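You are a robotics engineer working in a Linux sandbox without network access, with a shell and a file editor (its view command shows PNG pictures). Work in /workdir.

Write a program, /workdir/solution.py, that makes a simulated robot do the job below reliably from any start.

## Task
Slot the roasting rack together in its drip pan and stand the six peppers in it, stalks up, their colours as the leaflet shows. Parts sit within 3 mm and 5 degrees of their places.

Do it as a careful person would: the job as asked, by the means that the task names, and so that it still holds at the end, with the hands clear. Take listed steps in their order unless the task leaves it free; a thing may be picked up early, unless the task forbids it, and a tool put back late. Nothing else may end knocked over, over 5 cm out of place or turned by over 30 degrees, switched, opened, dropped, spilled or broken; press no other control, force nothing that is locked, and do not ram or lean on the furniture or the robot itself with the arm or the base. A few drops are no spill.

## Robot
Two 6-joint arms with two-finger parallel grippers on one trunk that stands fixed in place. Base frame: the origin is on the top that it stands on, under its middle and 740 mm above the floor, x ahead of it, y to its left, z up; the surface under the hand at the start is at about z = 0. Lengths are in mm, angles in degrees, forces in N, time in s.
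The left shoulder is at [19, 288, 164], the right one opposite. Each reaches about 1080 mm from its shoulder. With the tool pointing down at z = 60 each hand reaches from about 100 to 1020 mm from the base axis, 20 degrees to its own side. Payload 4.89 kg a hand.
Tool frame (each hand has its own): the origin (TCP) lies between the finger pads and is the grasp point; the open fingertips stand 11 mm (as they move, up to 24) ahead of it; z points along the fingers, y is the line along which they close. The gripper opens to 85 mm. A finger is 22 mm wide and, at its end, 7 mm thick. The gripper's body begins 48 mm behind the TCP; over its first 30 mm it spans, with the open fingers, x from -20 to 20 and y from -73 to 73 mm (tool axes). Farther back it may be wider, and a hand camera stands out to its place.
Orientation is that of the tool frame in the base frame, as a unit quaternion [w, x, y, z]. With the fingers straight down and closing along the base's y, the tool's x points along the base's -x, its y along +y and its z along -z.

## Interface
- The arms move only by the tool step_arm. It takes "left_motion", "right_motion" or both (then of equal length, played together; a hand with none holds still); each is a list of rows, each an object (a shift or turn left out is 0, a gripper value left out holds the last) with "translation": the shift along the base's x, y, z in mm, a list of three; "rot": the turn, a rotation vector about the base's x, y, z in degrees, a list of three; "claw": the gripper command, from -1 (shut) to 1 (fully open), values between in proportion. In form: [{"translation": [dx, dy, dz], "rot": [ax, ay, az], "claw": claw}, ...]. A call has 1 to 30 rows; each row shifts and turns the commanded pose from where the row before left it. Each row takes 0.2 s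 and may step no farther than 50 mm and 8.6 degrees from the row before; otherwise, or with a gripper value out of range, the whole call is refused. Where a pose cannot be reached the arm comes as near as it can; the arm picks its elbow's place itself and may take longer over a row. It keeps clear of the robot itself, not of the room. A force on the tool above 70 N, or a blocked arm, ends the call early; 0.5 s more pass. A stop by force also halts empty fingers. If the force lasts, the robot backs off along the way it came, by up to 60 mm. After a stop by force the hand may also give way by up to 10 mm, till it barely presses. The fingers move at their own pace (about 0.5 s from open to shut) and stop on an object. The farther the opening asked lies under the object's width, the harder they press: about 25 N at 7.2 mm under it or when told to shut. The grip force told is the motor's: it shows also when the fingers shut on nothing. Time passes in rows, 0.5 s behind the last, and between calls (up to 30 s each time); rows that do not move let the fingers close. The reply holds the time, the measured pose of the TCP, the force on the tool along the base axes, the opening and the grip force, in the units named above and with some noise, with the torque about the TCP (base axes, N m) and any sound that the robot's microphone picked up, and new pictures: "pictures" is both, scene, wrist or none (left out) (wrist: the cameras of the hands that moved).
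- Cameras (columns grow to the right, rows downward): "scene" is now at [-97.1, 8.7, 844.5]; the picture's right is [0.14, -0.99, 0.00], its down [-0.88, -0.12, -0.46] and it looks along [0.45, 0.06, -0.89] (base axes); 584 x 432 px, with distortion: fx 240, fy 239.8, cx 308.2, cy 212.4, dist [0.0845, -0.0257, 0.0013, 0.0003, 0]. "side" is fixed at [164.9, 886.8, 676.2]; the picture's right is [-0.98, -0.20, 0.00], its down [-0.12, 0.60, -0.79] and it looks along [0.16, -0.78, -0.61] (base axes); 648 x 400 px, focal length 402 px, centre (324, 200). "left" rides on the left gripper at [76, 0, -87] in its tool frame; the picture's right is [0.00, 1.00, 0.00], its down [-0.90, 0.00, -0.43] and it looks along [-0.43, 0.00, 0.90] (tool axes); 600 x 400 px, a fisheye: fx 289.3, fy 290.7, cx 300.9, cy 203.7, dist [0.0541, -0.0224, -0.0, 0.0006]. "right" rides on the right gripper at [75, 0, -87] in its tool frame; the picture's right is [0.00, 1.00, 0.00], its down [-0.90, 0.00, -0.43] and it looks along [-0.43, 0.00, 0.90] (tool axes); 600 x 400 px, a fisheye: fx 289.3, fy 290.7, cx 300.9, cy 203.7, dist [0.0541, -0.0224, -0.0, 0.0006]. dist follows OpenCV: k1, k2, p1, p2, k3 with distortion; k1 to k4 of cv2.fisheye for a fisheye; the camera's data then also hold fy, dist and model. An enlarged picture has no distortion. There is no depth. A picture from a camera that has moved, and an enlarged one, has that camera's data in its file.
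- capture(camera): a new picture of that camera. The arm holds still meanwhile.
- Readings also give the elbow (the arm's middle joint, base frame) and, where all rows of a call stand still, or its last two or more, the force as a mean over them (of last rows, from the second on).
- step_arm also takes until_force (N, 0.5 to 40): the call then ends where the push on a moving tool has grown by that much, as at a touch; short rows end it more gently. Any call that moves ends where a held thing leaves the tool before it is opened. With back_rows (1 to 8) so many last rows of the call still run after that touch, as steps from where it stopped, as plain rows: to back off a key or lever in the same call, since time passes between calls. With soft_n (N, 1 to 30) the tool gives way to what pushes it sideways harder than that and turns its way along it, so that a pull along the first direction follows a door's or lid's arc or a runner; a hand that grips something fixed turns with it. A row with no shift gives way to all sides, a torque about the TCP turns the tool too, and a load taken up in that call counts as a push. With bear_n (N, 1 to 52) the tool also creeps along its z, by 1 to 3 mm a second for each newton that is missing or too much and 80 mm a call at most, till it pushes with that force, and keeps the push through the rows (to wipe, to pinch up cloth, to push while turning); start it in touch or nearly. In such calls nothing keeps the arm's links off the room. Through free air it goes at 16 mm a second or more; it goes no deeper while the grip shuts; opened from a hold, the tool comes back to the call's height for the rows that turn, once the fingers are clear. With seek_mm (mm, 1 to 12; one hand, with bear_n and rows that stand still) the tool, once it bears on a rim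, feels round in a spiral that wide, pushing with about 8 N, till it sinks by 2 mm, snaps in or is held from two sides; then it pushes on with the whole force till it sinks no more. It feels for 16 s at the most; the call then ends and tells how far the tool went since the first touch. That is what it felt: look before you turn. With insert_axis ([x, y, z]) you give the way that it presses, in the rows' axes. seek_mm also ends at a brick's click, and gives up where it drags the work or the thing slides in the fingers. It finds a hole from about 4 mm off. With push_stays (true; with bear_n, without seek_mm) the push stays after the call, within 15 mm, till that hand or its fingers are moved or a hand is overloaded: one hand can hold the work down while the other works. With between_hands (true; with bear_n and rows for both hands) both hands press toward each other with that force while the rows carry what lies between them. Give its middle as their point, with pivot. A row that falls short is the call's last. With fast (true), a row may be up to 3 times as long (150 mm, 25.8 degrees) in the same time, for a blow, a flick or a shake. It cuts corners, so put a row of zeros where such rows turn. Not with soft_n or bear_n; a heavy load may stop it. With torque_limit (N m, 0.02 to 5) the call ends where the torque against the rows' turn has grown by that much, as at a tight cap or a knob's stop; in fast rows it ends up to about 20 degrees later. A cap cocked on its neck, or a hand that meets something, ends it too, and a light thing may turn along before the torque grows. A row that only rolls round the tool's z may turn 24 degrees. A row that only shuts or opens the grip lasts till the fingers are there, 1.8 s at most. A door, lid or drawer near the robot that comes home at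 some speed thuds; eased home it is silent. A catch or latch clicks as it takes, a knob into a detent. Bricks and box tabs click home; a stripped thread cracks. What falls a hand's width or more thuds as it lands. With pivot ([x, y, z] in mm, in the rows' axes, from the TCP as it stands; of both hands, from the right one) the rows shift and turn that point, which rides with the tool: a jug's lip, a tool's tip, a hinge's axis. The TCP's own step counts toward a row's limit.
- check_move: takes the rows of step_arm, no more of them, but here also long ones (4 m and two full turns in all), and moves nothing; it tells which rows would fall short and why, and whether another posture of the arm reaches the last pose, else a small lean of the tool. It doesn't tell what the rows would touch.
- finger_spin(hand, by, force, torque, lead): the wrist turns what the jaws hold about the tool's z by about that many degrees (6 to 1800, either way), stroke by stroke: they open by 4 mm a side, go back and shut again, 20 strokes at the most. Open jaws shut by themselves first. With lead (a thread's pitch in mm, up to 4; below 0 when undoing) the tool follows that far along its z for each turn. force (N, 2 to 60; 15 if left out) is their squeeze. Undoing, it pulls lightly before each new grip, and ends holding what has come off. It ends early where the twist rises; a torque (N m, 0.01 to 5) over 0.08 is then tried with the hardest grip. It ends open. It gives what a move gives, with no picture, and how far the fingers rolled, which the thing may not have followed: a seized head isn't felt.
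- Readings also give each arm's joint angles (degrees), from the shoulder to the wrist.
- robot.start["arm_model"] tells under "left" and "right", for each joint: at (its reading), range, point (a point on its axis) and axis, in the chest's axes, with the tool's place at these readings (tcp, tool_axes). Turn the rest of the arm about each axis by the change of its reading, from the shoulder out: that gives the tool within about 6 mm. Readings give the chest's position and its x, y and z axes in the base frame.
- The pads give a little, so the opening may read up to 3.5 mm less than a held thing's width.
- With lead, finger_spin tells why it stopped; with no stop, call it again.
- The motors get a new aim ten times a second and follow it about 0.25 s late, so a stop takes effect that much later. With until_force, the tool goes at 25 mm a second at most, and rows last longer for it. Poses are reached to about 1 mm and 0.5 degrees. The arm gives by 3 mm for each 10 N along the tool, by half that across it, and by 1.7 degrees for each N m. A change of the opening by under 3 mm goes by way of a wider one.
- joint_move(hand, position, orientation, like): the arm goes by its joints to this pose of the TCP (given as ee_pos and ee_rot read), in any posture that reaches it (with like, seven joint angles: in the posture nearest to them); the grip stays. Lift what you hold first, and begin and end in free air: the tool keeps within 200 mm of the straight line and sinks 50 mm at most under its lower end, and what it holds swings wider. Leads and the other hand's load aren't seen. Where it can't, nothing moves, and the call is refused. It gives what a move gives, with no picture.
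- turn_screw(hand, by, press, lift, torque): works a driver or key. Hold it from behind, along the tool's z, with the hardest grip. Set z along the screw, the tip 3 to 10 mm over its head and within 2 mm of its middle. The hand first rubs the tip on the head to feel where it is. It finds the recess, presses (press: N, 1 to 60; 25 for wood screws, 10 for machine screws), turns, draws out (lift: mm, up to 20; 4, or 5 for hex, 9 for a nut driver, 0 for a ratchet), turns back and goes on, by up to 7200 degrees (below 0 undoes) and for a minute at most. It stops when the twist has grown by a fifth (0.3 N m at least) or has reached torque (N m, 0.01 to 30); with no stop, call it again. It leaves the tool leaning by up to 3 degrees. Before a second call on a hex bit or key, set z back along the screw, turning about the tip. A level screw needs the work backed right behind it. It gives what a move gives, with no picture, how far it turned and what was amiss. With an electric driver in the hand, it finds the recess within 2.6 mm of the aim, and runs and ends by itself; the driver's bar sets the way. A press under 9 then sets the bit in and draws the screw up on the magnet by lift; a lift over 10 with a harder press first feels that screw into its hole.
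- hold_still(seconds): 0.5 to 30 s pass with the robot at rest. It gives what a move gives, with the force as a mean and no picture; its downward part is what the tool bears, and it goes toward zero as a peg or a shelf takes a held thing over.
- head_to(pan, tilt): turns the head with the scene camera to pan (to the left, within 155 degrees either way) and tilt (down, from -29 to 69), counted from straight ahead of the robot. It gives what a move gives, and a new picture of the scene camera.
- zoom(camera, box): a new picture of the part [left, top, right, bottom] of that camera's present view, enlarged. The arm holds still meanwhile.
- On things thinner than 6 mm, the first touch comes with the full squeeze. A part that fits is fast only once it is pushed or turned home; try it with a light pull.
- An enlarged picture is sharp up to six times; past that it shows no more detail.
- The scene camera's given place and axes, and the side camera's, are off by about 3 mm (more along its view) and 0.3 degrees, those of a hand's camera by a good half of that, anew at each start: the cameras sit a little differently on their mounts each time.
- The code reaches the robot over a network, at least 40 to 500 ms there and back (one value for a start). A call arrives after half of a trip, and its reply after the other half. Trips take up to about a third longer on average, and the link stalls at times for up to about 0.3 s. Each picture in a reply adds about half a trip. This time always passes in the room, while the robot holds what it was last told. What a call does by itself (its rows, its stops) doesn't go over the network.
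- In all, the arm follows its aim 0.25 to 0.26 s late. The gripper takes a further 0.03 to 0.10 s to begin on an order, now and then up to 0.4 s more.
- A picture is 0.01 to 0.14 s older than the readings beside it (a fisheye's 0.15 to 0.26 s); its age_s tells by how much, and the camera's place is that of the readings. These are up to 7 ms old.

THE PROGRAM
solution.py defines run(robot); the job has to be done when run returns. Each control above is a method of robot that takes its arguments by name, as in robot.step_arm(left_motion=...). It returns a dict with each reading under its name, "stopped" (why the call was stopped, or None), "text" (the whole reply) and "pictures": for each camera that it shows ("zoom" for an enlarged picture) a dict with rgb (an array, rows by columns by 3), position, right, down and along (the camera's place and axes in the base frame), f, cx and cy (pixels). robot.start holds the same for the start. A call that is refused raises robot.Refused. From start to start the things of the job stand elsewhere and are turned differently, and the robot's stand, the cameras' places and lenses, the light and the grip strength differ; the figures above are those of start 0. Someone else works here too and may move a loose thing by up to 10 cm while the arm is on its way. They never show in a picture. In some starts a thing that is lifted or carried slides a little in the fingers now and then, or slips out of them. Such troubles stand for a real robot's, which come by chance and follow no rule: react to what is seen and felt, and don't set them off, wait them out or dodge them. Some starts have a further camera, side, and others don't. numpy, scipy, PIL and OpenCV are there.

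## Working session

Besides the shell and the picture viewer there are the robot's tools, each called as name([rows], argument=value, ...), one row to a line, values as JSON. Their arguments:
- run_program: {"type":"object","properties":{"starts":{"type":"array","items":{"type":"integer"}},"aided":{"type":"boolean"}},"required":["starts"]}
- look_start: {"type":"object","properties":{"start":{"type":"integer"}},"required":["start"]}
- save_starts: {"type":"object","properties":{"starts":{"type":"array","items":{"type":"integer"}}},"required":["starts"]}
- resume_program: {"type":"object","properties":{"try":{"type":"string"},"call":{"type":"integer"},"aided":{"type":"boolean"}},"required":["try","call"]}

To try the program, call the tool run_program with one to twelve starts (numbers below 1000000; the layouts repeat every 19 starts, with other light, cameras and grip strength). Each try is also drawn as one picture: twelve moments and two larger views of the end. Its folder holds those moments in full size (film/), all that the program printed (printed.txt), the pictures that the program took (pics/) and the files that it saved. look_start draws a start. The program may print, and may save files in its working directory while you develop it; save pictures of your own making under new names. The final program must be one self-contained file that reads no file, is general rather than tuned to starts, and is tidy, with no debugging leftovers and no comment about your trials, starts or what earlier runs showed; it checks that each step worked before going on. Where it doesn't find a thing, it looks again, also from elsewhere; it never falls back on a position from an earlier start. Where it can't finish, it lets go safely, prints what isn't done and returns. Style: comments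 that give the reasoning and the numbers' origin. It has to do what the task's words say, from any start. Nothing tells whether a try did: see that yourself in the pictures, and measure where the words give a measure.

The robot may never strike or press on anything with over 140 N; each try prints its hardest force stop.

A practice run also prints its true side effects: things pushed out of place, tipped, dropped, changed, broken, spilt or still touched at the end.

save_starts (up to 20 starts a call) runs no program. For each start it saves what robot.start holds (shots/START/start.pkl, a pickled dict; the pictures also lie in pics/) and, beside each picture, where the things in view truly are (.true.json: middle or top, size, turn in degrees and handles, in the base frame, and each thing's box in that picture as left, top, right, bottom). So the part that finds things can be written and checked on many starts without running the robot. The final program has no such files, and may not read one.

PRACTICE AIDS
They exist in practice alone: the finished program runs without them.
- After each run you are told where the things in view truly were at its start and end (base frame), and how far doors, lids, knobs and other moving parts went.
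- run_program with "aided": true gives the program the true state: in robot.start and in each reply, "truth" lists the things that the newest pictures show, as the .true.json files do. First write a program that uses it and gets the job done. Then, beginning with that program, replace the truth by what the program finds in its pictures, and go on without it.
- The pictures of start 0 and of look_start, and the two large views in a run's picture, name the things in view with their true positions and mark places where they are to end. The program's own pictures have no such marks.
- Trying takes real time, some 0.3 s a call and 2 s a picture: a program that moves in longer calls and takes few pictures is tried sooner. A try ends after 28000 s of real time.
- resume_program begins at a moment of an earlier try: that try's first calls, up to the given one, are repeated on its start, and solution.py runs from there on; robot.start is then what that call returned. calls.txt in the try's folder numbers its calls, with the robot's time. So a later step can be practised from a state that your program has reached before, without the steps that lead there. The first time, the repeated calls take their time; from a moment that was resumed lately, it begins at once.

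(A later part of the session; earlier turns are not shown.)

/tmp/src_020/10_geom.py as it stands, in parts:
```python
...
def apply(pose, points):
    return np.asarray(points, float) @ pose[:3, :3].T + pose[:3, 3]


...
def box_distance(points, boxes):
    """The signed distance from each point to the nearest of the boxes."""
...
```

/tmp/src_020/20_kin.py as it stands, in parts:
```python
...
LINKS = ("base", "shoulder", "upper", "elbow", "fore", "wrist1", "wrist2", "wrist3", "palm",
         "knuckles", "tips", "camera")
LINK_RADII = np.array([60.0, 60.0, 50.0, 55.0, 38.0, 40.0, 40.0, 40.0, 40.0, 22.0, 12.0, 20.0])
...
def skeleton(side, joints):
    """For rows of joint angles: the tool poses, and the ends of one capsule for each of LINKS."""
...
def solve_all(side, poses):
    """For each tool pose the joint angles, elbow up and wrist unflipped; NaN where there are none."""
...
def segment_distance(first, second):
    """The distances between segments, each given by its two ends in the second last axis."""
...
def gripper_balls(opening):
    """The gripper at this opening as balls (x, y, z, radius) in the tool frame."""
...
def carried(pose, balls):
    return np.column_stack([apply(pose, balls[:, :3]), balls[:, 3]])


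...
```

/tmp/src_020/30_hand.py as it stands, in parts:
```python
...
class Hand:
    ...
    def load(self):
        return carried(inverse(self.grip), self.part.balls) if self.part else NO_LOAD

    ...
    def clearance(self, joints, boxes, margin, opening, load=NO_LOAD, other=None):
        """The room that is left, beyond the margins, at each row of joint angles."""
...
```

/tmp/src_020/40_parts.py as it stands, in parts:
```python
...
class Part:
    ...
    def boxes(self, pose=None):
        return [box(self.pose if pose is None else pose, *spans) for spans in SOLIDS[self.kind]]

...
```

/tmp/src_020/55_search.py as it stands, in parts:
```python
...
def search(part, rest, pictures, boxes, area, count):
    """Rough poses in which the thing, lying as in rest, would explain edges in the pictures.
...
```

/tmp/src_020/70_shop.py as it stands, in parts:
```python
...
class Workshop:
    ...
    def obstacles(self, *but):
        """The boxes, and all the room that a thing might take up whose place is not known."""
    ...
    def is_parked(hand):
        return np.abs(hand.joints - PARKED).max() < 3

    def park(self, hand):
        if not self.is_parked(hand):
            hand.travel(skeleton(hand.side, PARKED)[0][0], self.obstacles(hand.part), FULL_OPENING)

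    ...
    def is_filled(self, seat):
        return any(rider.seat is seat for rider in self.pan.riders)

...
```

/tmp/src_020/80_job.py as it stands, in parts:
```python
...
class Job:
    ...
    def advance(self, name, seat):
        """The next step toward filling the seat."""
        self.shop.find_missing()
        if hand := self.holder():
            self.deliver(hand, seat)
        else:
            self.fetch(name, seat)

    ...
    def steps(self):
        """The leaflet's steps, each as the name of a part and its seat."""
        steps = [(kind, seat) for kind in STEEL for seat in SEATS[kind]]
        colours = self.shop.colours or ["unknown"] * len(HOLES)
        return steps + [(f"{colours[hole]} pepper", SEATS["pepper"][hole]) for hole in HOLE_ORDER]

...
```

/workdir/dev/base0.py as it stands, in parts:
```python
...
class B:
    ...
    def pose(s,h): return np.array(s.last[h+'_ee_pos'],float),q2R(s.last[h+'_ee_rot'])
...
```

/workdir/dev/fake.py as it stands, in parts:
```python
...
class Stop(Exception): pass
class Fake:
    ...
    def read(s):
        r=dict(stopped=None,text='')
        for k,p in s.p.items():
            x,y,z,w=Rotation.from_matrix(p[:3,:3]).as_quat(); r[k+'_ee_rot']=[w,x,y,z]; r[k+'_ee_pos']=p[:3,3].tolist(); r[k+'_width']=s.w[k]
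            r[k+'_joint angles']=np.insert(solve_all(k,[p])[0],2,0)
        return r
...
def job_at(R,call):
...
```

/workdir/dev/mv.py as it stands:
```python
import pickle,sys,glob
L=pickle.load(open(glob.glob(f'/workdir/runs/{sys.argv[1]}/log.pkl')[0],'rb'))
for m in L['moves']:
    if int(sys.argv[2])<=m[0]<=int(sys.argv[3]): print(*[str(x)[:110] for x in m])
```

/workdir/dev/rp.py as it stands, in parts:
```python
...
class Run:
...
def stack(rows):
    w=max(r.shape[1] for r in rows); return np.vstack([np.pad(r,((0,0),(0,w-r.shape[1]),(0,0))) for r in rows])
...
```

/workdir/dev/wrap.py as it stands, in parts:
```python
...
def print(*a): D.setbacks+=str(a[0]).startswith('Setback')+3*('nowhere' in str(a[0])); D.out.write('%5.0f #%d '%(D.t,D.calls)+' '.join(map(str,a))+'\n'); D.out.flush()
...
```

```bash
cd /workdir; cut -c1-190 runs/021_start118/log.txt | grep -v "^ *File\|^    [a-z_]" | head -60
```

```text
  496 #233  hand_over left rail
  523 #235       TRACE left 30 travel hand_over [289.8 509.6 214.2] 3.9 [0.6, 1.0, 0.7] !!err[-9.4  1.6  9.4] yaw-0.1 lean31.1/42
  530 #236       TRACE left 30 travel hand_over [231.9 312.8 226.1] 3.9 [0.7, 0.7, -0.5] !!err[ 6.0  1.7 11.9] yaw-2.0 lean16.5/27
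  535 #237       TRACE left 14 travel hand_over [148.4 283.9 173.2] 3.9 [0.6, -0.4, -1.5] !!err[ 6.4 -4.5 10.0] yaw-4.9 lean29.9/37
  542 #239       TRACE right 24 travel take_view [237.4 180.1 262.6] 85.0 [0.6, -0.4, -0.7] !!err[ 6.4 -4.5 10.0] yaw-4.9 lean29.9/37
  544 #240       TRACE right 2 rest take_view [237.4 180.1 262.6] 85.0 [-0.5, -0.7, -0.7] !!err[ 6.4 -4.5 10.0] yaw-4.9 lean29.9/37
  546 #241       TRACE left 2 rest both_views [148.4 283.8 173.2] 3.9 [0.6, 0.0, -1.0] !!err[ 6.4 -4.6 10.0] yaw-4.9 lean29.9/37
  546 #243      fit1(2) measure rail s0.63 n216 moved[ -6.5   5.0 -11.3] 11.2deg err[-0.1  0.4 -1.3] yaw0.4 lean37.4/37
  546 #243  take rail right cost 8 at [212.9 303.4 128.7] tip [ 0.6  0.0 10.1] dir [-2.6 -0.0 -9.7]  cpu 21
  553 #245       TRACE right 19 travel take [260.2 283.8 170.8] 24.3 [0.1, -0.3, -0.1] err[-0.1  0.5 -1.3] yaw0.4 lean37.3/37
  555 #246       TRACE right 2 rest both_views [260.2 283.8 170.8] 24.3 [-0.1, -0.9, 0.2] err[-0.1  0.5 -1.3] yaw0.4 lean37.3/37
  555 #248      fit2(2) measure rail s0.56 n151 moved[ 3.7 -1.2  2.2] 4.0deg !!err[ 3.6 -0.7  0.9] yaw-1.7 lean34.5/37
  558 #249       TRACE right 4 go creep [260.7 281.0 175.4] 24.3 [-0.1, 0.0, -0.7] !!err[ 3.6 -0.7  0.9] yaw-1.7 lean34.5/37
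  562 #250       TRACE right 9 feel g [243.1 288.9 157.4] 24.3 [-0.4, -0.3, -1.0] !!err[ 3.6 -0.7  0.9] yaw-1.7 lean34.5/37
  564 #251       TRACE right 6 feel g [233.7 295.5 147.2] 24.3 [0.4, 0.8, 0.0] !!err[ 3.6 -0.7  0.9] yaw-1.7 lean34.5/37
  566 #252       TRACE right 3 feel g [229.2 297.4 140.8] 24.3 [0.2, 0.5, 0.2] !!err[ 3.6 -0.7  0.9] yaw-1.7 lean34.5/37
  566 #252      creep False [ 0.4 -0.1 -0.3] [-0.1  0.3  0.1]
  569 #253       TRACE right 4 set_opening take [229.3 297.4 140.9] 4.4 [-0.1, 0.7, 0.2] !!err[ 3.7 -0.9  2.0] yaw-1.8 lean34.5/37
  569 #253    gripped w=4.4
  571 #254       TRACE left 4 set_opening let_go [148.3 284.2 173.2] 8.1 [-1.1, -0.1, 0.7] !!err[ 4.0 -0.9  1.5] yaw-1.6 lean34.7/37
  574 #255       TRACE left 4 set_opening let_go [148.3 284.2 173.2] 23.9 [0.3, -0.2, 0.7] !!err[ 4.0 -0.8  1.5] yaw-1.6 lean34.7/37
  576 #256       TRACE left 6 go let_go [120.8 267.1 211.4] 23.9 [-0.2, 0.5, 0.5] !!err[ 4.0 -0.8  1.4] yaw-1.6 lean34.7/37
  576 #256  insert right rail
  584 #258       TRACE left 30 travel park [359.7 344.7 510.7] 85.1 [0.7, -0.2, -0.5] !!err[-16.3   2.0  13.5] yaw19.4 lean34.0/41
  586 #259       TRACE left 4 travel park [360.5 346.8 512.2] 85.1 [0.4, 0.2, 0.1] !!err[-17.8   3.2  14.5] yaw20.6 lean34.7/42
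  595 #261       TRACE right 27 travel insert [259.9 153.1 155.9] 4.0 [0.1, -1.0, 0.5] !!err[-4.1 24.3  3.5] yaw-0.1 lean0.3/10
  604 #263       TRACE left 30 travel take_view [349.0 191.4 255.5] 85.1 [0.0, -0.8, -0.3] !!err[-4.1 24.3  3.5] yaw0.0 lean0.2/10
  605 #264       TRACE left 2 rest take_view [349.0 191.4 255.5] 85.1 [0.5, -0.5, -0.7] !!err[-4.1 24.2  3.5] yaw0.0 lean0.3/10
  607 #265       TRACE right 2 rest both_views [259.9 153.1 156.0] 4.0 [0.7, 0.0, -1.1] !!err[-4.1 24.3  3.6] yaw0.0 lean0.2/10
  607 #267      fit7(2) measure rail s0.78 n228 moved[  4.1 -24.2  -4.0] 10.0deg err[-0.0  0.0 -0.4] yaw0.0 lean9.8/10
  613 #268       TRACE right 9 go insert [255.0 179.8 126.6] 4.0 [0.5, -0.2, -0.5] err[ 0.7 -0.3 -0.4] yaw0.1 lean0.1/0
  615 #269       TRACE right 2 rest both_views [255.1 179.8 126.7] 4.0 [-1.0, -0.1, -0.8] err[ 0.8 -0.3 -0.3] yaw0.1 lean0.2/0
  615 #271      fit11(2) measure rail s0.80 n231 moved[-0.1 -0.1  0.0] 0.4deg err[ 0.7 -0.3 -0.3] yaw0.1 lean0.5/0
  615 #271 CRASH Traceback (most recent call last):
    ~~~~^^^
    ~~~~~~~~~^^
    ~~~~~~~~~~~~^^^^^^^^^^^^^^^^^^^^^^^^^^^^^^^^^^^^^^^^^^^^^^^^^^^^^^^^^^^^^^^^^^^^^^^^^^^^^^^^^^^^^^^^^^
    ~~~~~~^^
    ~~~~~~~~~~~~^^^^^^^^^^^^
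           ~~~~~~~~~~~^^^^^^^^^^^^^^^^^^^^^^^^
       ~~~~~~~~~~^^^^^^^^^^^^^^^^^^^^^^^^^^^^^^^^^^^^^^^^^^^^^^
      ~~~~~~^^^^^^^^
                  ^^^^^^^^^^^^^^^^^^^^^^
KeyError: 'done'

  615 #271 cpu 27
```

```bash
cd /workdir; cat > /tmp/a.py <<'E'
exec(open('/workdir/dev/fake.py').read())
for r,c in(('020_start118',252),('020_start109',272),('020_start113',301),('020_start119',300)):
    R=Run(r); job,F=job_at(R,c); s=job.shop; L,Rt=s.hands
    if not Rt.part: continue
    F.w['left']=24; L.opening=24
    rail=Rt.part; print(r,'start clearance',L.clearance(L.joints[None],s.obstacles(),12.0,85),L.clearance(L.joints[None],s.obstacles(),12.0,24),L.joints)
    s.park(L)
    for side,P in F.trace[:14]:
        p=P['left']; o=[]
        for w in(24,85):
            b=carried(p,gripper_balls(w)); d=box_distance(b[:,:3],rail.boxes())-b[:,3]; o.append('w%d %.0f at %s'%(w,d.min(),gripper_balls(w)[d.argmin()].round()))
        caps=skeleton('left',solve_all('left',[p]))[1][0]; pts=carried(rail.pose,rail.balls)[:,:3]
        d=segment_distance(np.stack([pts,pts],1)[:,None],caps[None]).min(0)-LINK_RADII
        print('  ',p[:3,3].round(),p[:3,2],*o,LINKS[d[:8].argmin()],d[:8].min().round())
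E
python3 /tmp/a.py
```

```text
020_start118 start clearance [22.14] [-2.26] [  73.27  -40.    140.27   86.54  128.11 -109.36]
   [124. 265. 215.] [ 0.52  0.36 -0.77] w24 11 at [ -8. -16.  21.   4.] w85 43 at [ -8. -46.   8.   4.] base 82.0
   [129. 262. 222.] [ 0.5   0.38 -0.78] w24 15 at [ -8. -16.  21.   4.] w85 44 at [ -8. -46.   8.   4.] base 82.0
   [136. 259. 233.] [ 0.46  0.39 -0.8 ] w24 24 at [ -8. -16.  21.   4.] w85 48 at [ -8. -46.   8.   4.] base 82.0
   [143. 255. 243.] [ 0.42  0.41 -0.81] w24 34 at [ -8. -16.  21.   4.] w85 53 at [ -8. -46.   8.   4.] base 82.0
   [151. 252. 254.] [ 0.38  0.41 -0.83] w24 46 at [ -8. -16.  21.   4.] w85 60 at [ -8. -46.   8.   4.] shoulder 81.0
   [159. 250. 265.] [ 0.34  0.42 -0.84] w24 58 at [ -8. -16.  21.   4.] w85 68 at [ -8. -46.   8.   4.] shoulder 78.0
   [168. 248. 276.] [ 0.3   0.42 -0.86] w24 70 at [ -8. -16.  21.   4.] w85 76 at [ -8. -46.   8.   4.] shoulder 76.0
   [177. 246. 287.] [ 0.26  0.42 -0.87] w24 83 at [ -8. -16.  21.   4.] w85 86 at [ -8. -46.   8.   4.] shoulder 74.0
   [186. 245. 298.] [ 0.23  0.41 -0.88] w24 97 at [ -8. -16.  21.   4.] w85 97 at [ -8. -46.   8.   4.] shoulder 71.0
   [195. 245. 309.] [ 0.19  0.4  -0.89] w24 110 at [ -8. -16.  21.   4.] w85 108 at [ -8. -46.   8.   4.] shoulder 68.0
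   [204. 245. 319.] [ 0.16  0.39 -0.91] w24 123 at [ -8. -16.  21.   4.] w85 119 at [ -8. -46.   8.   4.] shoulder 65.0
   [214. 246. 330.] [ 0.13  0.38 -0.92] w24 136 at [ -8. -16.  21.   4.] w85 132 at [ -8. -46.   8.   4.] shoulder 61.0
   [223. 248. 340.] [ 0.11  0.36 -0.93] w24 150 at [ -8. -16.  21.   4.] w85 144 at [ -8. -46.   8.   4.] shoulder 57.0
   [233. 250. 351.] [ 0.08  0.35 -0.93] w24 164 at [ -8. -16.  21.   4.] w85 158 at [ -8. -46.   8.   4.] shoulder 52.0
020_start109 start clearance [21.67] [-3.89] [  68.89  -41.43  143.45   95.22  134.29 -116.96]
   [161. 262. 224.] [ 0.61  0.34 -0.72] w24 13 at [ -8. -16.  21.   4.] w85 41 at [ -8. -46.   8.   4.] base 94.0
   [165. 260. 234.] [ 0.59  0.35 -0.73] w24 21 at [ -8. -16.  21.   4.] w85 45 at [ -8. -46.   8.   4.] base 94.0
   [172. 258. 249.] [ 0.55  0.37 -0.75] w24 34 at [ -8. -16.  21.   4.] w85 52 at [ -8. -46.   8.   4.] base 94.0
   [178. 256. 264.] [ 0.52  0.38 -0.76] w24 47 at [ -8. -16.  21.   4.] w85 60 at [ -8. -46.   8.   4.] base 94.0
   [185. 256. 279.] [ 0.49  0.39 -0.78] w24 61 at [ -8. -16.  21.   4.] w85 69 at [ -8. -46.   8.   4.] base 94.0
   [192. 255. 294.] [ 0.46  0.39 -0.79] w24 75 at [ -8. -16.  21.   4.] w85 80 at [ -8. -46.   8.   4.] shoulder 93.0
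   [198. 256. 310.] [ 0.43  0.4  -0.81] w24 90 at [ -8. -16.  21.   4.] w85 92 at [ -8. -46.   8.   4.] shoulder 91.0
   [205. 257. 325.] [ 0.4   0.4  -0.82] w24 104 at [ -8. -16.  21.   4.] w85 104 at [ -8. -46.   8.   4.] shoulder 89.0
   [211. 259. 339.] [ 0.37  0.4  -0.84] w24 118 at [ -8. -16.  21.   4.] w85 115 at [ -8. -46.   8.   4.] shoulder 87.0
   [218. 259. 347.] [ 0.34  0.4  -0.85] w24 128 at [ -8. -16.  21.   4.] w85 123 at [ -8. -46.   8.   4.] shoulder 84.0
   [225. 261. 355.] [ 0.3   0.4  -0.87] w24 137 at [ -8. -16.  21.   4.] w85 131 at [ -8. -46.   8.   4.] shoulder 81.0
   [232. 262. 364.] [ 0.26  0.39 -0.88] w24 148 at [ -8. -16.  21.   4.] w85 139 at [ -8. -46.   8.   4.] shoulder 77.0
   [240. 264. 372.] [ 0.23  0.38 -0.9 ] w24 158 at [ -8. -16.  21.   4.] w85 149 at [ -8. -46.   8.   4.] shoulder 73.0
   [247. 266. 380.] [ 0.2   0.37 -0.91] w24 169 at [ -8. -16.  21.   4.] w85 159 at [ -8. -46.   8.   4.] shoulder 69.0
020_start113 start clearance [22.14] [-2.26] [  73.27  -40.    140.27   86.54  128.11 -109.36]
   [124. 265. 215.] [ 0.52  0.36 -0.77] w24 10 at [ -8. -16.  21.   4.] w85 43 at [ -8. -46.   8.   4.] base 84.0
   [129. 262. 222.] [ 0.5   0.38 -0.78] w24 13 at [ -8. -16.  21.   4.] w85 45 at [ -8. -46.   8.   4.] base 84.0
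   [136. 259. 233.] [ 0.46  0.39 -0.8 ] w24 22 at [ -8. -16.  21.   4.] w85 48 at [ -8. -46.   8.   4.] base 84.0
   [143. 255. 243.] [ 0.42  0.41 -0.81] w24 32 at [ -8. -16.  21.   4.] w85 53 at [ -8. -46.   8.   4.] base 84.0
   [151. 252. 254.] [ 0.38  0.41 -0.83] w24 44 at [ -8. -16.  21.   4.] w85 59 at [ -8. -46.   8.   4.] shoulder 83.0
   [159. 250. 265.] [ 0.34  0.42 -0.84] w24 56 at [ -8. -16.  21.   4.] w85 67 at [ -8. -46.   8.   4.] shoulder 81.0
   [168. 248. 276.] [ 0.3   0.42 -0.86] w24 68 at [ -8. -16.  21.   4.] w85 75 at [ -8. -46.   8.   4.] shoulder 79.0
   [177. 246. 287.] [ 0.26  0.42 -0.87] w24 81 at [ -8. -16.  21.   4.] w85 85 at [ -8. -46.   8.   4.] shoulder 77.0
   [186. 245. 298.] [ 0.23  0.41 -0.88] w24 94 at [ -8. -16.  21.   4.] w85 96 at [ -8. -46.   8.   4.] shoulder 74.0
   [195. 245. 309.] [ 0.19  0.4  -0.89] w24 107 at [ -8. -16.  21.   4.] w85 106 at [ -8. -46.   8.   4.] shoulder 71.0
   [204. 245. 319.] [ 0.16  0.39 -0.91] w24 120 at [ -8. -16.  21.   4.] w85 118 at [ -8. -46.   8.   4.] shoulder 68.0
   [214. 246. 330.] [ 0.13  0.38 -0.92] w24 133 at [ -8. -16.  21.   4.] w85 130 at [ -8. -46.   8.   4.] shoulder 64.0
   [223. 248. 340.] [ 0.11  0.36 -0.93] w24 147 at [ -8. -16.  21.   4.] w85 142 at [ -8. -46.   8.   4.] shoulder 61.0
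   [233. 250. 351.] [ 0.08  0.35 -0.93] w24 161 at [ -8. -16.  21.   4.] w85 156 at [ -8. -46.   8.   4.] shoulder 56.0
```

```bash
cd /workdir; cat > /tmp/a.py <<'E'
exec(open('/workdir/dev/fake.py').read())
for r,c in(('020_start118',252),('020_start109',272),('020_start113',301),('020_start116',230),('020_start119',250),('020_start124',240),('020_start125',240),('020_start104',294),('020_start113',237)):
  R=Run(r)
  for st in R.L['states']:
    job,F=job_at(R,st['call']); s=job.shop; L,Rt=s.hands
    if not Rt.part or Rt.part.kind!='rail' or s.is_parked(L) or L.part or np.linalg.norm(L.pose[:3,3]-Rt.pose[:3,3])>220: continue
    F.w['left']=24; L.opening=24
    rail=Rt.part; s.park(L); o=[]
    for side,P in F.trace:
        p=P['left']; J=solve_all('left',[p])
        caps=skeleton('left',J)[1][0]; pts=carried(rail.pose,rail.balls)[:,:3]
        D=segment_distance(np.stack([pts,pts],1)[:,None],caps[None]); d=D.min(0)-LINK_RADII; k=d[:8].argmin()
        o.append((d[k].round(),LINKS[k],J[0].round(),pts[D[:,k].argmin()].round()))
    print(r,st['call'],'rail ends',apply(rail.pose,[[-110,0,16],[110,0,16]]).round().tolist(),min(o,key=lambda a:a[0]))
E
python3 /tmp/a.py
```

```text
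020_start118 252 rail ends [[116.0, 282.0, 179.0], [301.0, 331.0, 72.0]] (np.float64(-39.0), 'shoulder', array([-12., -22.,  82.,  60.,  90.,   0.]), array([109., 287., 167.]))
020_start118 266 rail ends [[247.0, 241.0, 269.0], [277.0, 50.0, 164.0]] (np.float64(119.0), 'shoulder', array([-12., -22.,  82.,  60.,  90.,   0.]), array([246., 246., 256.]))
020_start109 272 rail ends [[305.0, 330.0, 77.0], [130.0, 274.0, 199.0]] (np.float64(-20.0), 'shoulder', array([-12., -22.,  82.,  60.,  90.,  -0.]), array([123., 280., 188.]))
020_start109 285 rail ends [[348.0, 87.0, 157.0], [157.0, 168.0, 231.0]] (np.float64(61.0), 'shoulder', array([-21., -10., 110.,  64.,  72.,  11.]), array([154., 170., 216.]))
020_start113 237 rail ends [[266.0, 302.0, 141.0], [342.0, 95.0, 143.0]] (np.float64(107.0), 'shoulder', array([-12., -22.,  82.,  60.,  90.,  -0.]), array([257., 297., 151.]))
020_start113 301 rail ends [[120.0, 282.0, 180.0], [306.0, 330.0, 72.0]] (np.float64(-35.0), 'shoulder', array([-12., -22.,  82.,  60.,  90.,   0.]), array([114., 287., 168.]))
020_start113 315 rail ends [[151.0, 135.0, 269.0], [342.0, 134.0, 159.0]] (np.float64(107.0), 'shoulder', array([-20., -13., 106.,  63.,  75.,   9.]), array([159., 134., 248.]))
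020_start116 227 rail ends [[108.0, 292.0, 158.0], [316.0, 321.0, 92.0]] (np.float64(-37.0), 'shoulder', array([-12., -22.,  82.,  60.,  90.,  -0.]), array([109., 292., 157.]))
020_start116 244 rail ends [[250.0, 241.0, 294.0], [232.0, 67.0, 161.0]] (np.float64(124.0), 'shoulder', array([-12., -22.,  82.,  60.,  90.,  -0.]), array([244., 187., 235.]))
020_start119 247 rail ends [[324.0, 491.0, 195.0], [274.0, 306.0, 86.0]] (np.float64(67.0), 'shoulder', array([-44., -10., 114.,  67.,  83.,  48.]), array([283., 313., 106.]))
020_start124 237 rail ends [[370.0, 463.0, 201.0], [232.0, 340.0, 81.0]] (np.float64(68.0), 'shoulder', array([-30.,  -0., 106.,  63.,  89.,  36.]), array([232., 331.,  92.]))
020_start125 228 rail ends [[347.0, 396.0, 104.0], [253.0, 209.0, 174.0]] (np.float64(69.0), 'shoulder', array([-30.,  15., 109.,  62.,  80.,  31.]), array([253., 223., 156.]))
020_start104 294 rail ends [[289.0, 430.0, 195.0], [470.0, 368.0, 85.0]] (np.float64(90.0), 'upper', array([-36.,  31.,  98.,  56.,  66., 126.]), array([293., 419., 204.]))
020_start113 237 rail ends [[266.0, 302.0, 141.0], [342.0, 95.0, 143.0]] (np.float64(107.0), 'shoulder', array([-12., -22.,  82.,  60.,  90.,  -0.]), array([257., 297., 151.]))
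020_start113 301 rail ends [[120.0, 282.0, 180.0], [306.0, 330.0, 72.0]] (np.float64(-35.0), 'shoulder', array([-12., -22.,  82.,  60.,  90.,   0.]), array([114., 287., 168.]))
020_start113 315 rail ends [[151.0, 135.0, 269.0], [342.0, 134.0, 159.0]] (np.float64(107.0), 'shoulder', array([-20., -13., 106.,  63.,  75.,   9.]), array([159., 134., 248.]))
```

```bash
cd /workdir; grep -n -B6 -A14 "no view" runs/020_start114/log.txt | grep -v "creep\|DROP" | cut -c1-150 | head -24; cat > /tmp/a.py <<'E'
exec(open('/workdir/dev/fake.py').read())
R=Run('020_start114'); job,F=job_at(R,405); s=job.shop; L,Rt=s.hands
name,seat=[(n,seat) for n,seat in job.steps() if not s.is_filled(seat)][0]
s.photograph=lambda *a:(_ for _ in()).throw(Stop())
C=Hand.clearance
def cl(h,j,*a,**k):
    r=C(h,j,*a,**k)
    if sys._getframe(1).f_code.co_name=='take_view': print('  views',len(j),'ok',(r>8).sum(),'best',r.max())
    return r
Hand.clearance=cl
try: job.advance(name,seat)
except (Stop,Setback) as e: print(repr(e))
print(Rt.pose[:3,3],Rt.pose[:3,2],Rt.joints)
E
python3 /tmp/a.py
```

```text
130-  726 #403      fit183 take red pepper s0.75 n144 moved[-0.7 -0.4 -0.6] !!err[-2.2 -1.2 -0.7] yaw0.8 lean83.7/84
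132-  735 #408    gripped w=31.0
134-  737 #409  insert right red pepper
135-  748 #412   NO VIEW left [305.5 161.8 137.7] ((29.999999999999993, 210.0), 42, 280)
136:  748 #412 Setback: the left hand finds no view of the red pepper.
138-  752 #414  insert right red pepper
139-  754 #416   NO VIEW left [305.5 161.8 137.7] ((29.999999999999993, 210.0), 42, 280)
140:  754 #416 Setback: the left hand finds no view of the red pepper.
142-  758 #418  insert right red pepper
143-  761 #420   NO VIEW left [305.5 161.8 137.7] ((29.999999999999993, 210.0), 42, 280)
144:  761 #420 Setback: the left hand finds no view of the red pepper.
146-  765 #422  insert right red pepper
147-  776 #430      fit186(1) measure red pepper s0.69 n119 moved[-2.1  2.3  1.4] 2.1deg err[-1.5 -0.1 -0.6] yaw0.0 lean1.6/2
149-  790 #438    lower True height 4.6 w=31.6
150-  795 #444      fit189 sits red pepper s0.77 n53 moved[-0.3 -0.0 -0.5] err[-1.8 -0.2 -0.5] yaw0.0 lean2.4/1
151-  795 #444  ==> accept red pepper True
152-  806 #446  take red pepper right cost 10 at [ 280.6 -223.4   23.9] tip [-5.8  0.0 62.4] dir [-9.7  0.0 -2.6]  cpu 187
153-  814 #451      fit190 take red pepper s0.58 n124 moved[ 0.8 -0.3 -0.6] err[-0.6 -0.8 -0.8] yaw0.7 lean83.2/84
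155-  823 #456    gripped w=31.6
157-  825 #457  insert right red pepper
158-  841 #465      fit193(1) measure red pepper s0.76 n98 moved[-0.9 -0.2 -2.0] 2.0deg err[-1.9  0.2 -0.6] yaw0.0 lean1.6/2
Stop()
[ 453.49 -228.22   77.73] [-0.62  0.05 -0.79] [  4.82  21.88 103.86  88.    84.3    7.31]
```

```bash
cd /workdir; sed -i 's/job_at(R,405)/job_at(R,409)/' /tmp/a.py; python3 /tmp/a.py; python3 dev/mv.py 020_start114 409 428 | cut -c1-220
```

```text
  views 499 ok 1 best 17.64584214382424
  views 1 ok 1 best 17.645842143824254
  views 1 ok 0 best -8.143786036690898
Setback('the left hand finds no view of the red pepper')
[299.81 171.61 173.31] [ 0.35 -0.61 -0.71] [ 68.01  40.66  62.54  71.58 123.86 137.86]
409 736.9 right 7 None [421.8, -226.7, 93.2] 31.0 [-0.3, 0.0, -0.1] None [-12.1, -22.4, 0.0, 82.4, 60.0, 90.0, 0.0] [5.2, 17.4, 0.0, 107.7, 87.0, 84.0, 7.8]
411 746.4 right 30 None [301.4, 164.9, 176.8] 31.0 [0.2, 0.2, -0.2] None [-12.1, -22.4, 0.0, 82.4, 60.0, 90.0, 0.0] [66.9, 39.5, 0.0, 63.3, 72.0, 121.6, 135.8]
412 748.0 right 5 None [300.6, 171.6, 173.7] 31.0 [-0.4, 0.1, -1.4] None [-12.2, -22.4, 0.0, 82.4, 60.0, 90.0, 0.0] [67.8, 40.5, 0.0, 62.5, 71.8, 123.2, 137.5]
413 750.1 right 5 15.0 [299.4, 170.6, 197.0] 31.0 [-0.5, -0.7, 0.7] None [-12.2, -22.4, 0.0, 82.4, 60.0, 90.0, 0.0] [67.8, 39.6, 0.0, 60.6, 69.0, 123.2, 137.5]
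414 751.7 right 5 15.0 [299.3, 170.6, 221.5] 31.0 [0.3, -0.2, -0.3] None [-12.2, -22.4, 0.0, 82.4, 60.0, 90.0, 0.0] [67.8, 39.0, 0.0, 58.0, 65.8, 123.2, 137.5]
416 754.5 right 8 None [299.8, 169.9, 171.9] 31.0 [-0.4, -0.4, 0.2] None [-12.2, -22.4, 0.0, 82.4, 60.0, 90.0, 0.0] [67.9, 40.4, 0.0, 63.2, 72.1, 123.6, 138.0]
417 756.6 right 5 15.0 [300.1, 169.6, 198.2] 31.0 [0.0, 0.6, 0.0] None [-12.1, -22.4, 0.0, 82.4, 60.0, 90.0, 0.0] [67.8, 39.5, 0.0, 60.6, 68.8, 123.6, 137.9]
418 758.2 right 5 15.0 [299.2, 170.4, 223.4] 31.0 [-1.1, -0.4, -0.2] None [-12.1, -22.4, 0.0, 82.4, 60.0, 90.0, 0.1] [67.9, 39.0, 0.0, 57.8, 65.4, 123.5, 138.0]
420 761.0 right 8 None [299.8, 170.9, 173.8] 31.0 [-0.5, -0.2, 0.0] None [-12.1, -22.4, 0.0, 82.4, 60.0, 90.0, 0.0] [67.8, 40.5, 0.0, 62.6, 71.7, 123.3, 137.7]
421 763.1 right 5 15.0 [300.0, 170.0, 197.5] 31.6 [-0.2, 0.4, -0.5] None [-12.1, -22.4, 0.0, 82.4, 60.0, 90.0, 0.0] [67.8, 39.6, 0.0, 60.5, 68.7, 123.3, 137.6]
422 764.7 right 5 15.0 [299.4, 170.0, 221.4] 31.6 [0.4, -0.5, -0.8] None [-12.1, -22.4, 0.0, 82.4, 60.0, 90.0, 0.1] [67.8, 39.0, 0.0, 58.0, 65.6, 123.3, 137.7]
424 768.0 right 11 None [303.7, 172.5, 172.9] 31.6 [0.6, -0.2, -0.7] None [-12.1, -22.4, 0.0, 82.4, 60.0, 90.0, 0.1] [64.4, 47.1, 0.0, 49.6, 57.8, 113.7, 153.4]
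426 774.0 left 20 None [117.1, 162.3, 307.8] 84.8 [0.3, -0.6, -0.7] None [86.3, -34.2, 0.0, 131.0, 100.4, 136.1, 84.8] [64.4, 47.1, 0.0, 49.6, 57.8, 113.7, 153.4]
427 775.0 left 2 None [117.1, 162.3, 307.8] 84.8 [0.9, -0.6, -1.1] None [86.3, -34.2, 0.0, 131.0, 100.4, 136.1, 84.8] [64.4, 47.1, 0.0, 49.6, 57.8, 113.7, 153.4]
428 776.0 right 2 None [303.7, 172.5, 172.9] 31.6 [0.9, -0.5, 0.1] None [86.3, -34.2, 0.0, 131.0, 100.4, 136.1, 84.8] [64.4, 47.1, 0.0, 49.6, 57.8, 113.7, 153.4]
```

```bash
cd /workdir; cat > dev/drops.py <<'E'
import glob,re,sys,collections,numpy as np
res=collections.defaultdict(list)
for d in sorted(sum((glob.glob('/workdir/runs/'+p) for p in sys.argv[1:]),[])):
    L=open(d+'/log.txt').read().split('\n'); drop={}
    for l in L:
        m=re.search(r'DROP (\S+) hole \[\s*(\S+)\s+(\S+)\]',l)
        if m: drop[(float(m[2]),float(m[3]))]=float(m[1])
    fin=[l for l in L if 'FINAL' in l]
    if not fin: continue
    P=[(m[1],np.array(m[2].split(),float),int(m[3])) for m in re.finditer(r'(red |yell|gree)\[([^\]]*)\]/(\d+)',fin[0])]
    flip=1 if any(n=='gree' and p[0]<-40 and p[1]>0 for n,p,t in P) and 0 else None
    # the program's frame may be the true one turned round: tell by the found pan's heading
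    import pickle; st=pickle.load(open(d+'/log.pkl','rb'))['states'][-1]; pan=st['parts'][1][2]
    T=[t for t in pickle.load(open(d+'/log.pkl','rb'))['pics'][0]['truth'] if t['name']=='drip pan']
    if not T: T=[t for q in pickle.load(open(d+'/log.pkl','rb'))['pics'] for t in q['truth'] if t['name']=='drip pan']
    sg=np.sign(np.cos(np.arctan2(pan[1,0],pan[0,0])-np.radians(T[0]['yaw'])))
    for n,p,t in P:
        k=min(drop,key=lambda k:np.linalg.norm(sg*p[:2]-k)); res[drop[k]].append(t)
for k in sorted(res): print(k,len(res[k]),'mean %.2f'%np.mean(res[k]),np.bincount(res[k]))
E
python3 dev/drops.py '020_*'
```

```text
4.0 20 mean 1.00 [ 3 14  3]
7.0 23 mean 0.74 [10 10  2  1]
12.0 23 mean 0.78 [ 6 16  1]
```

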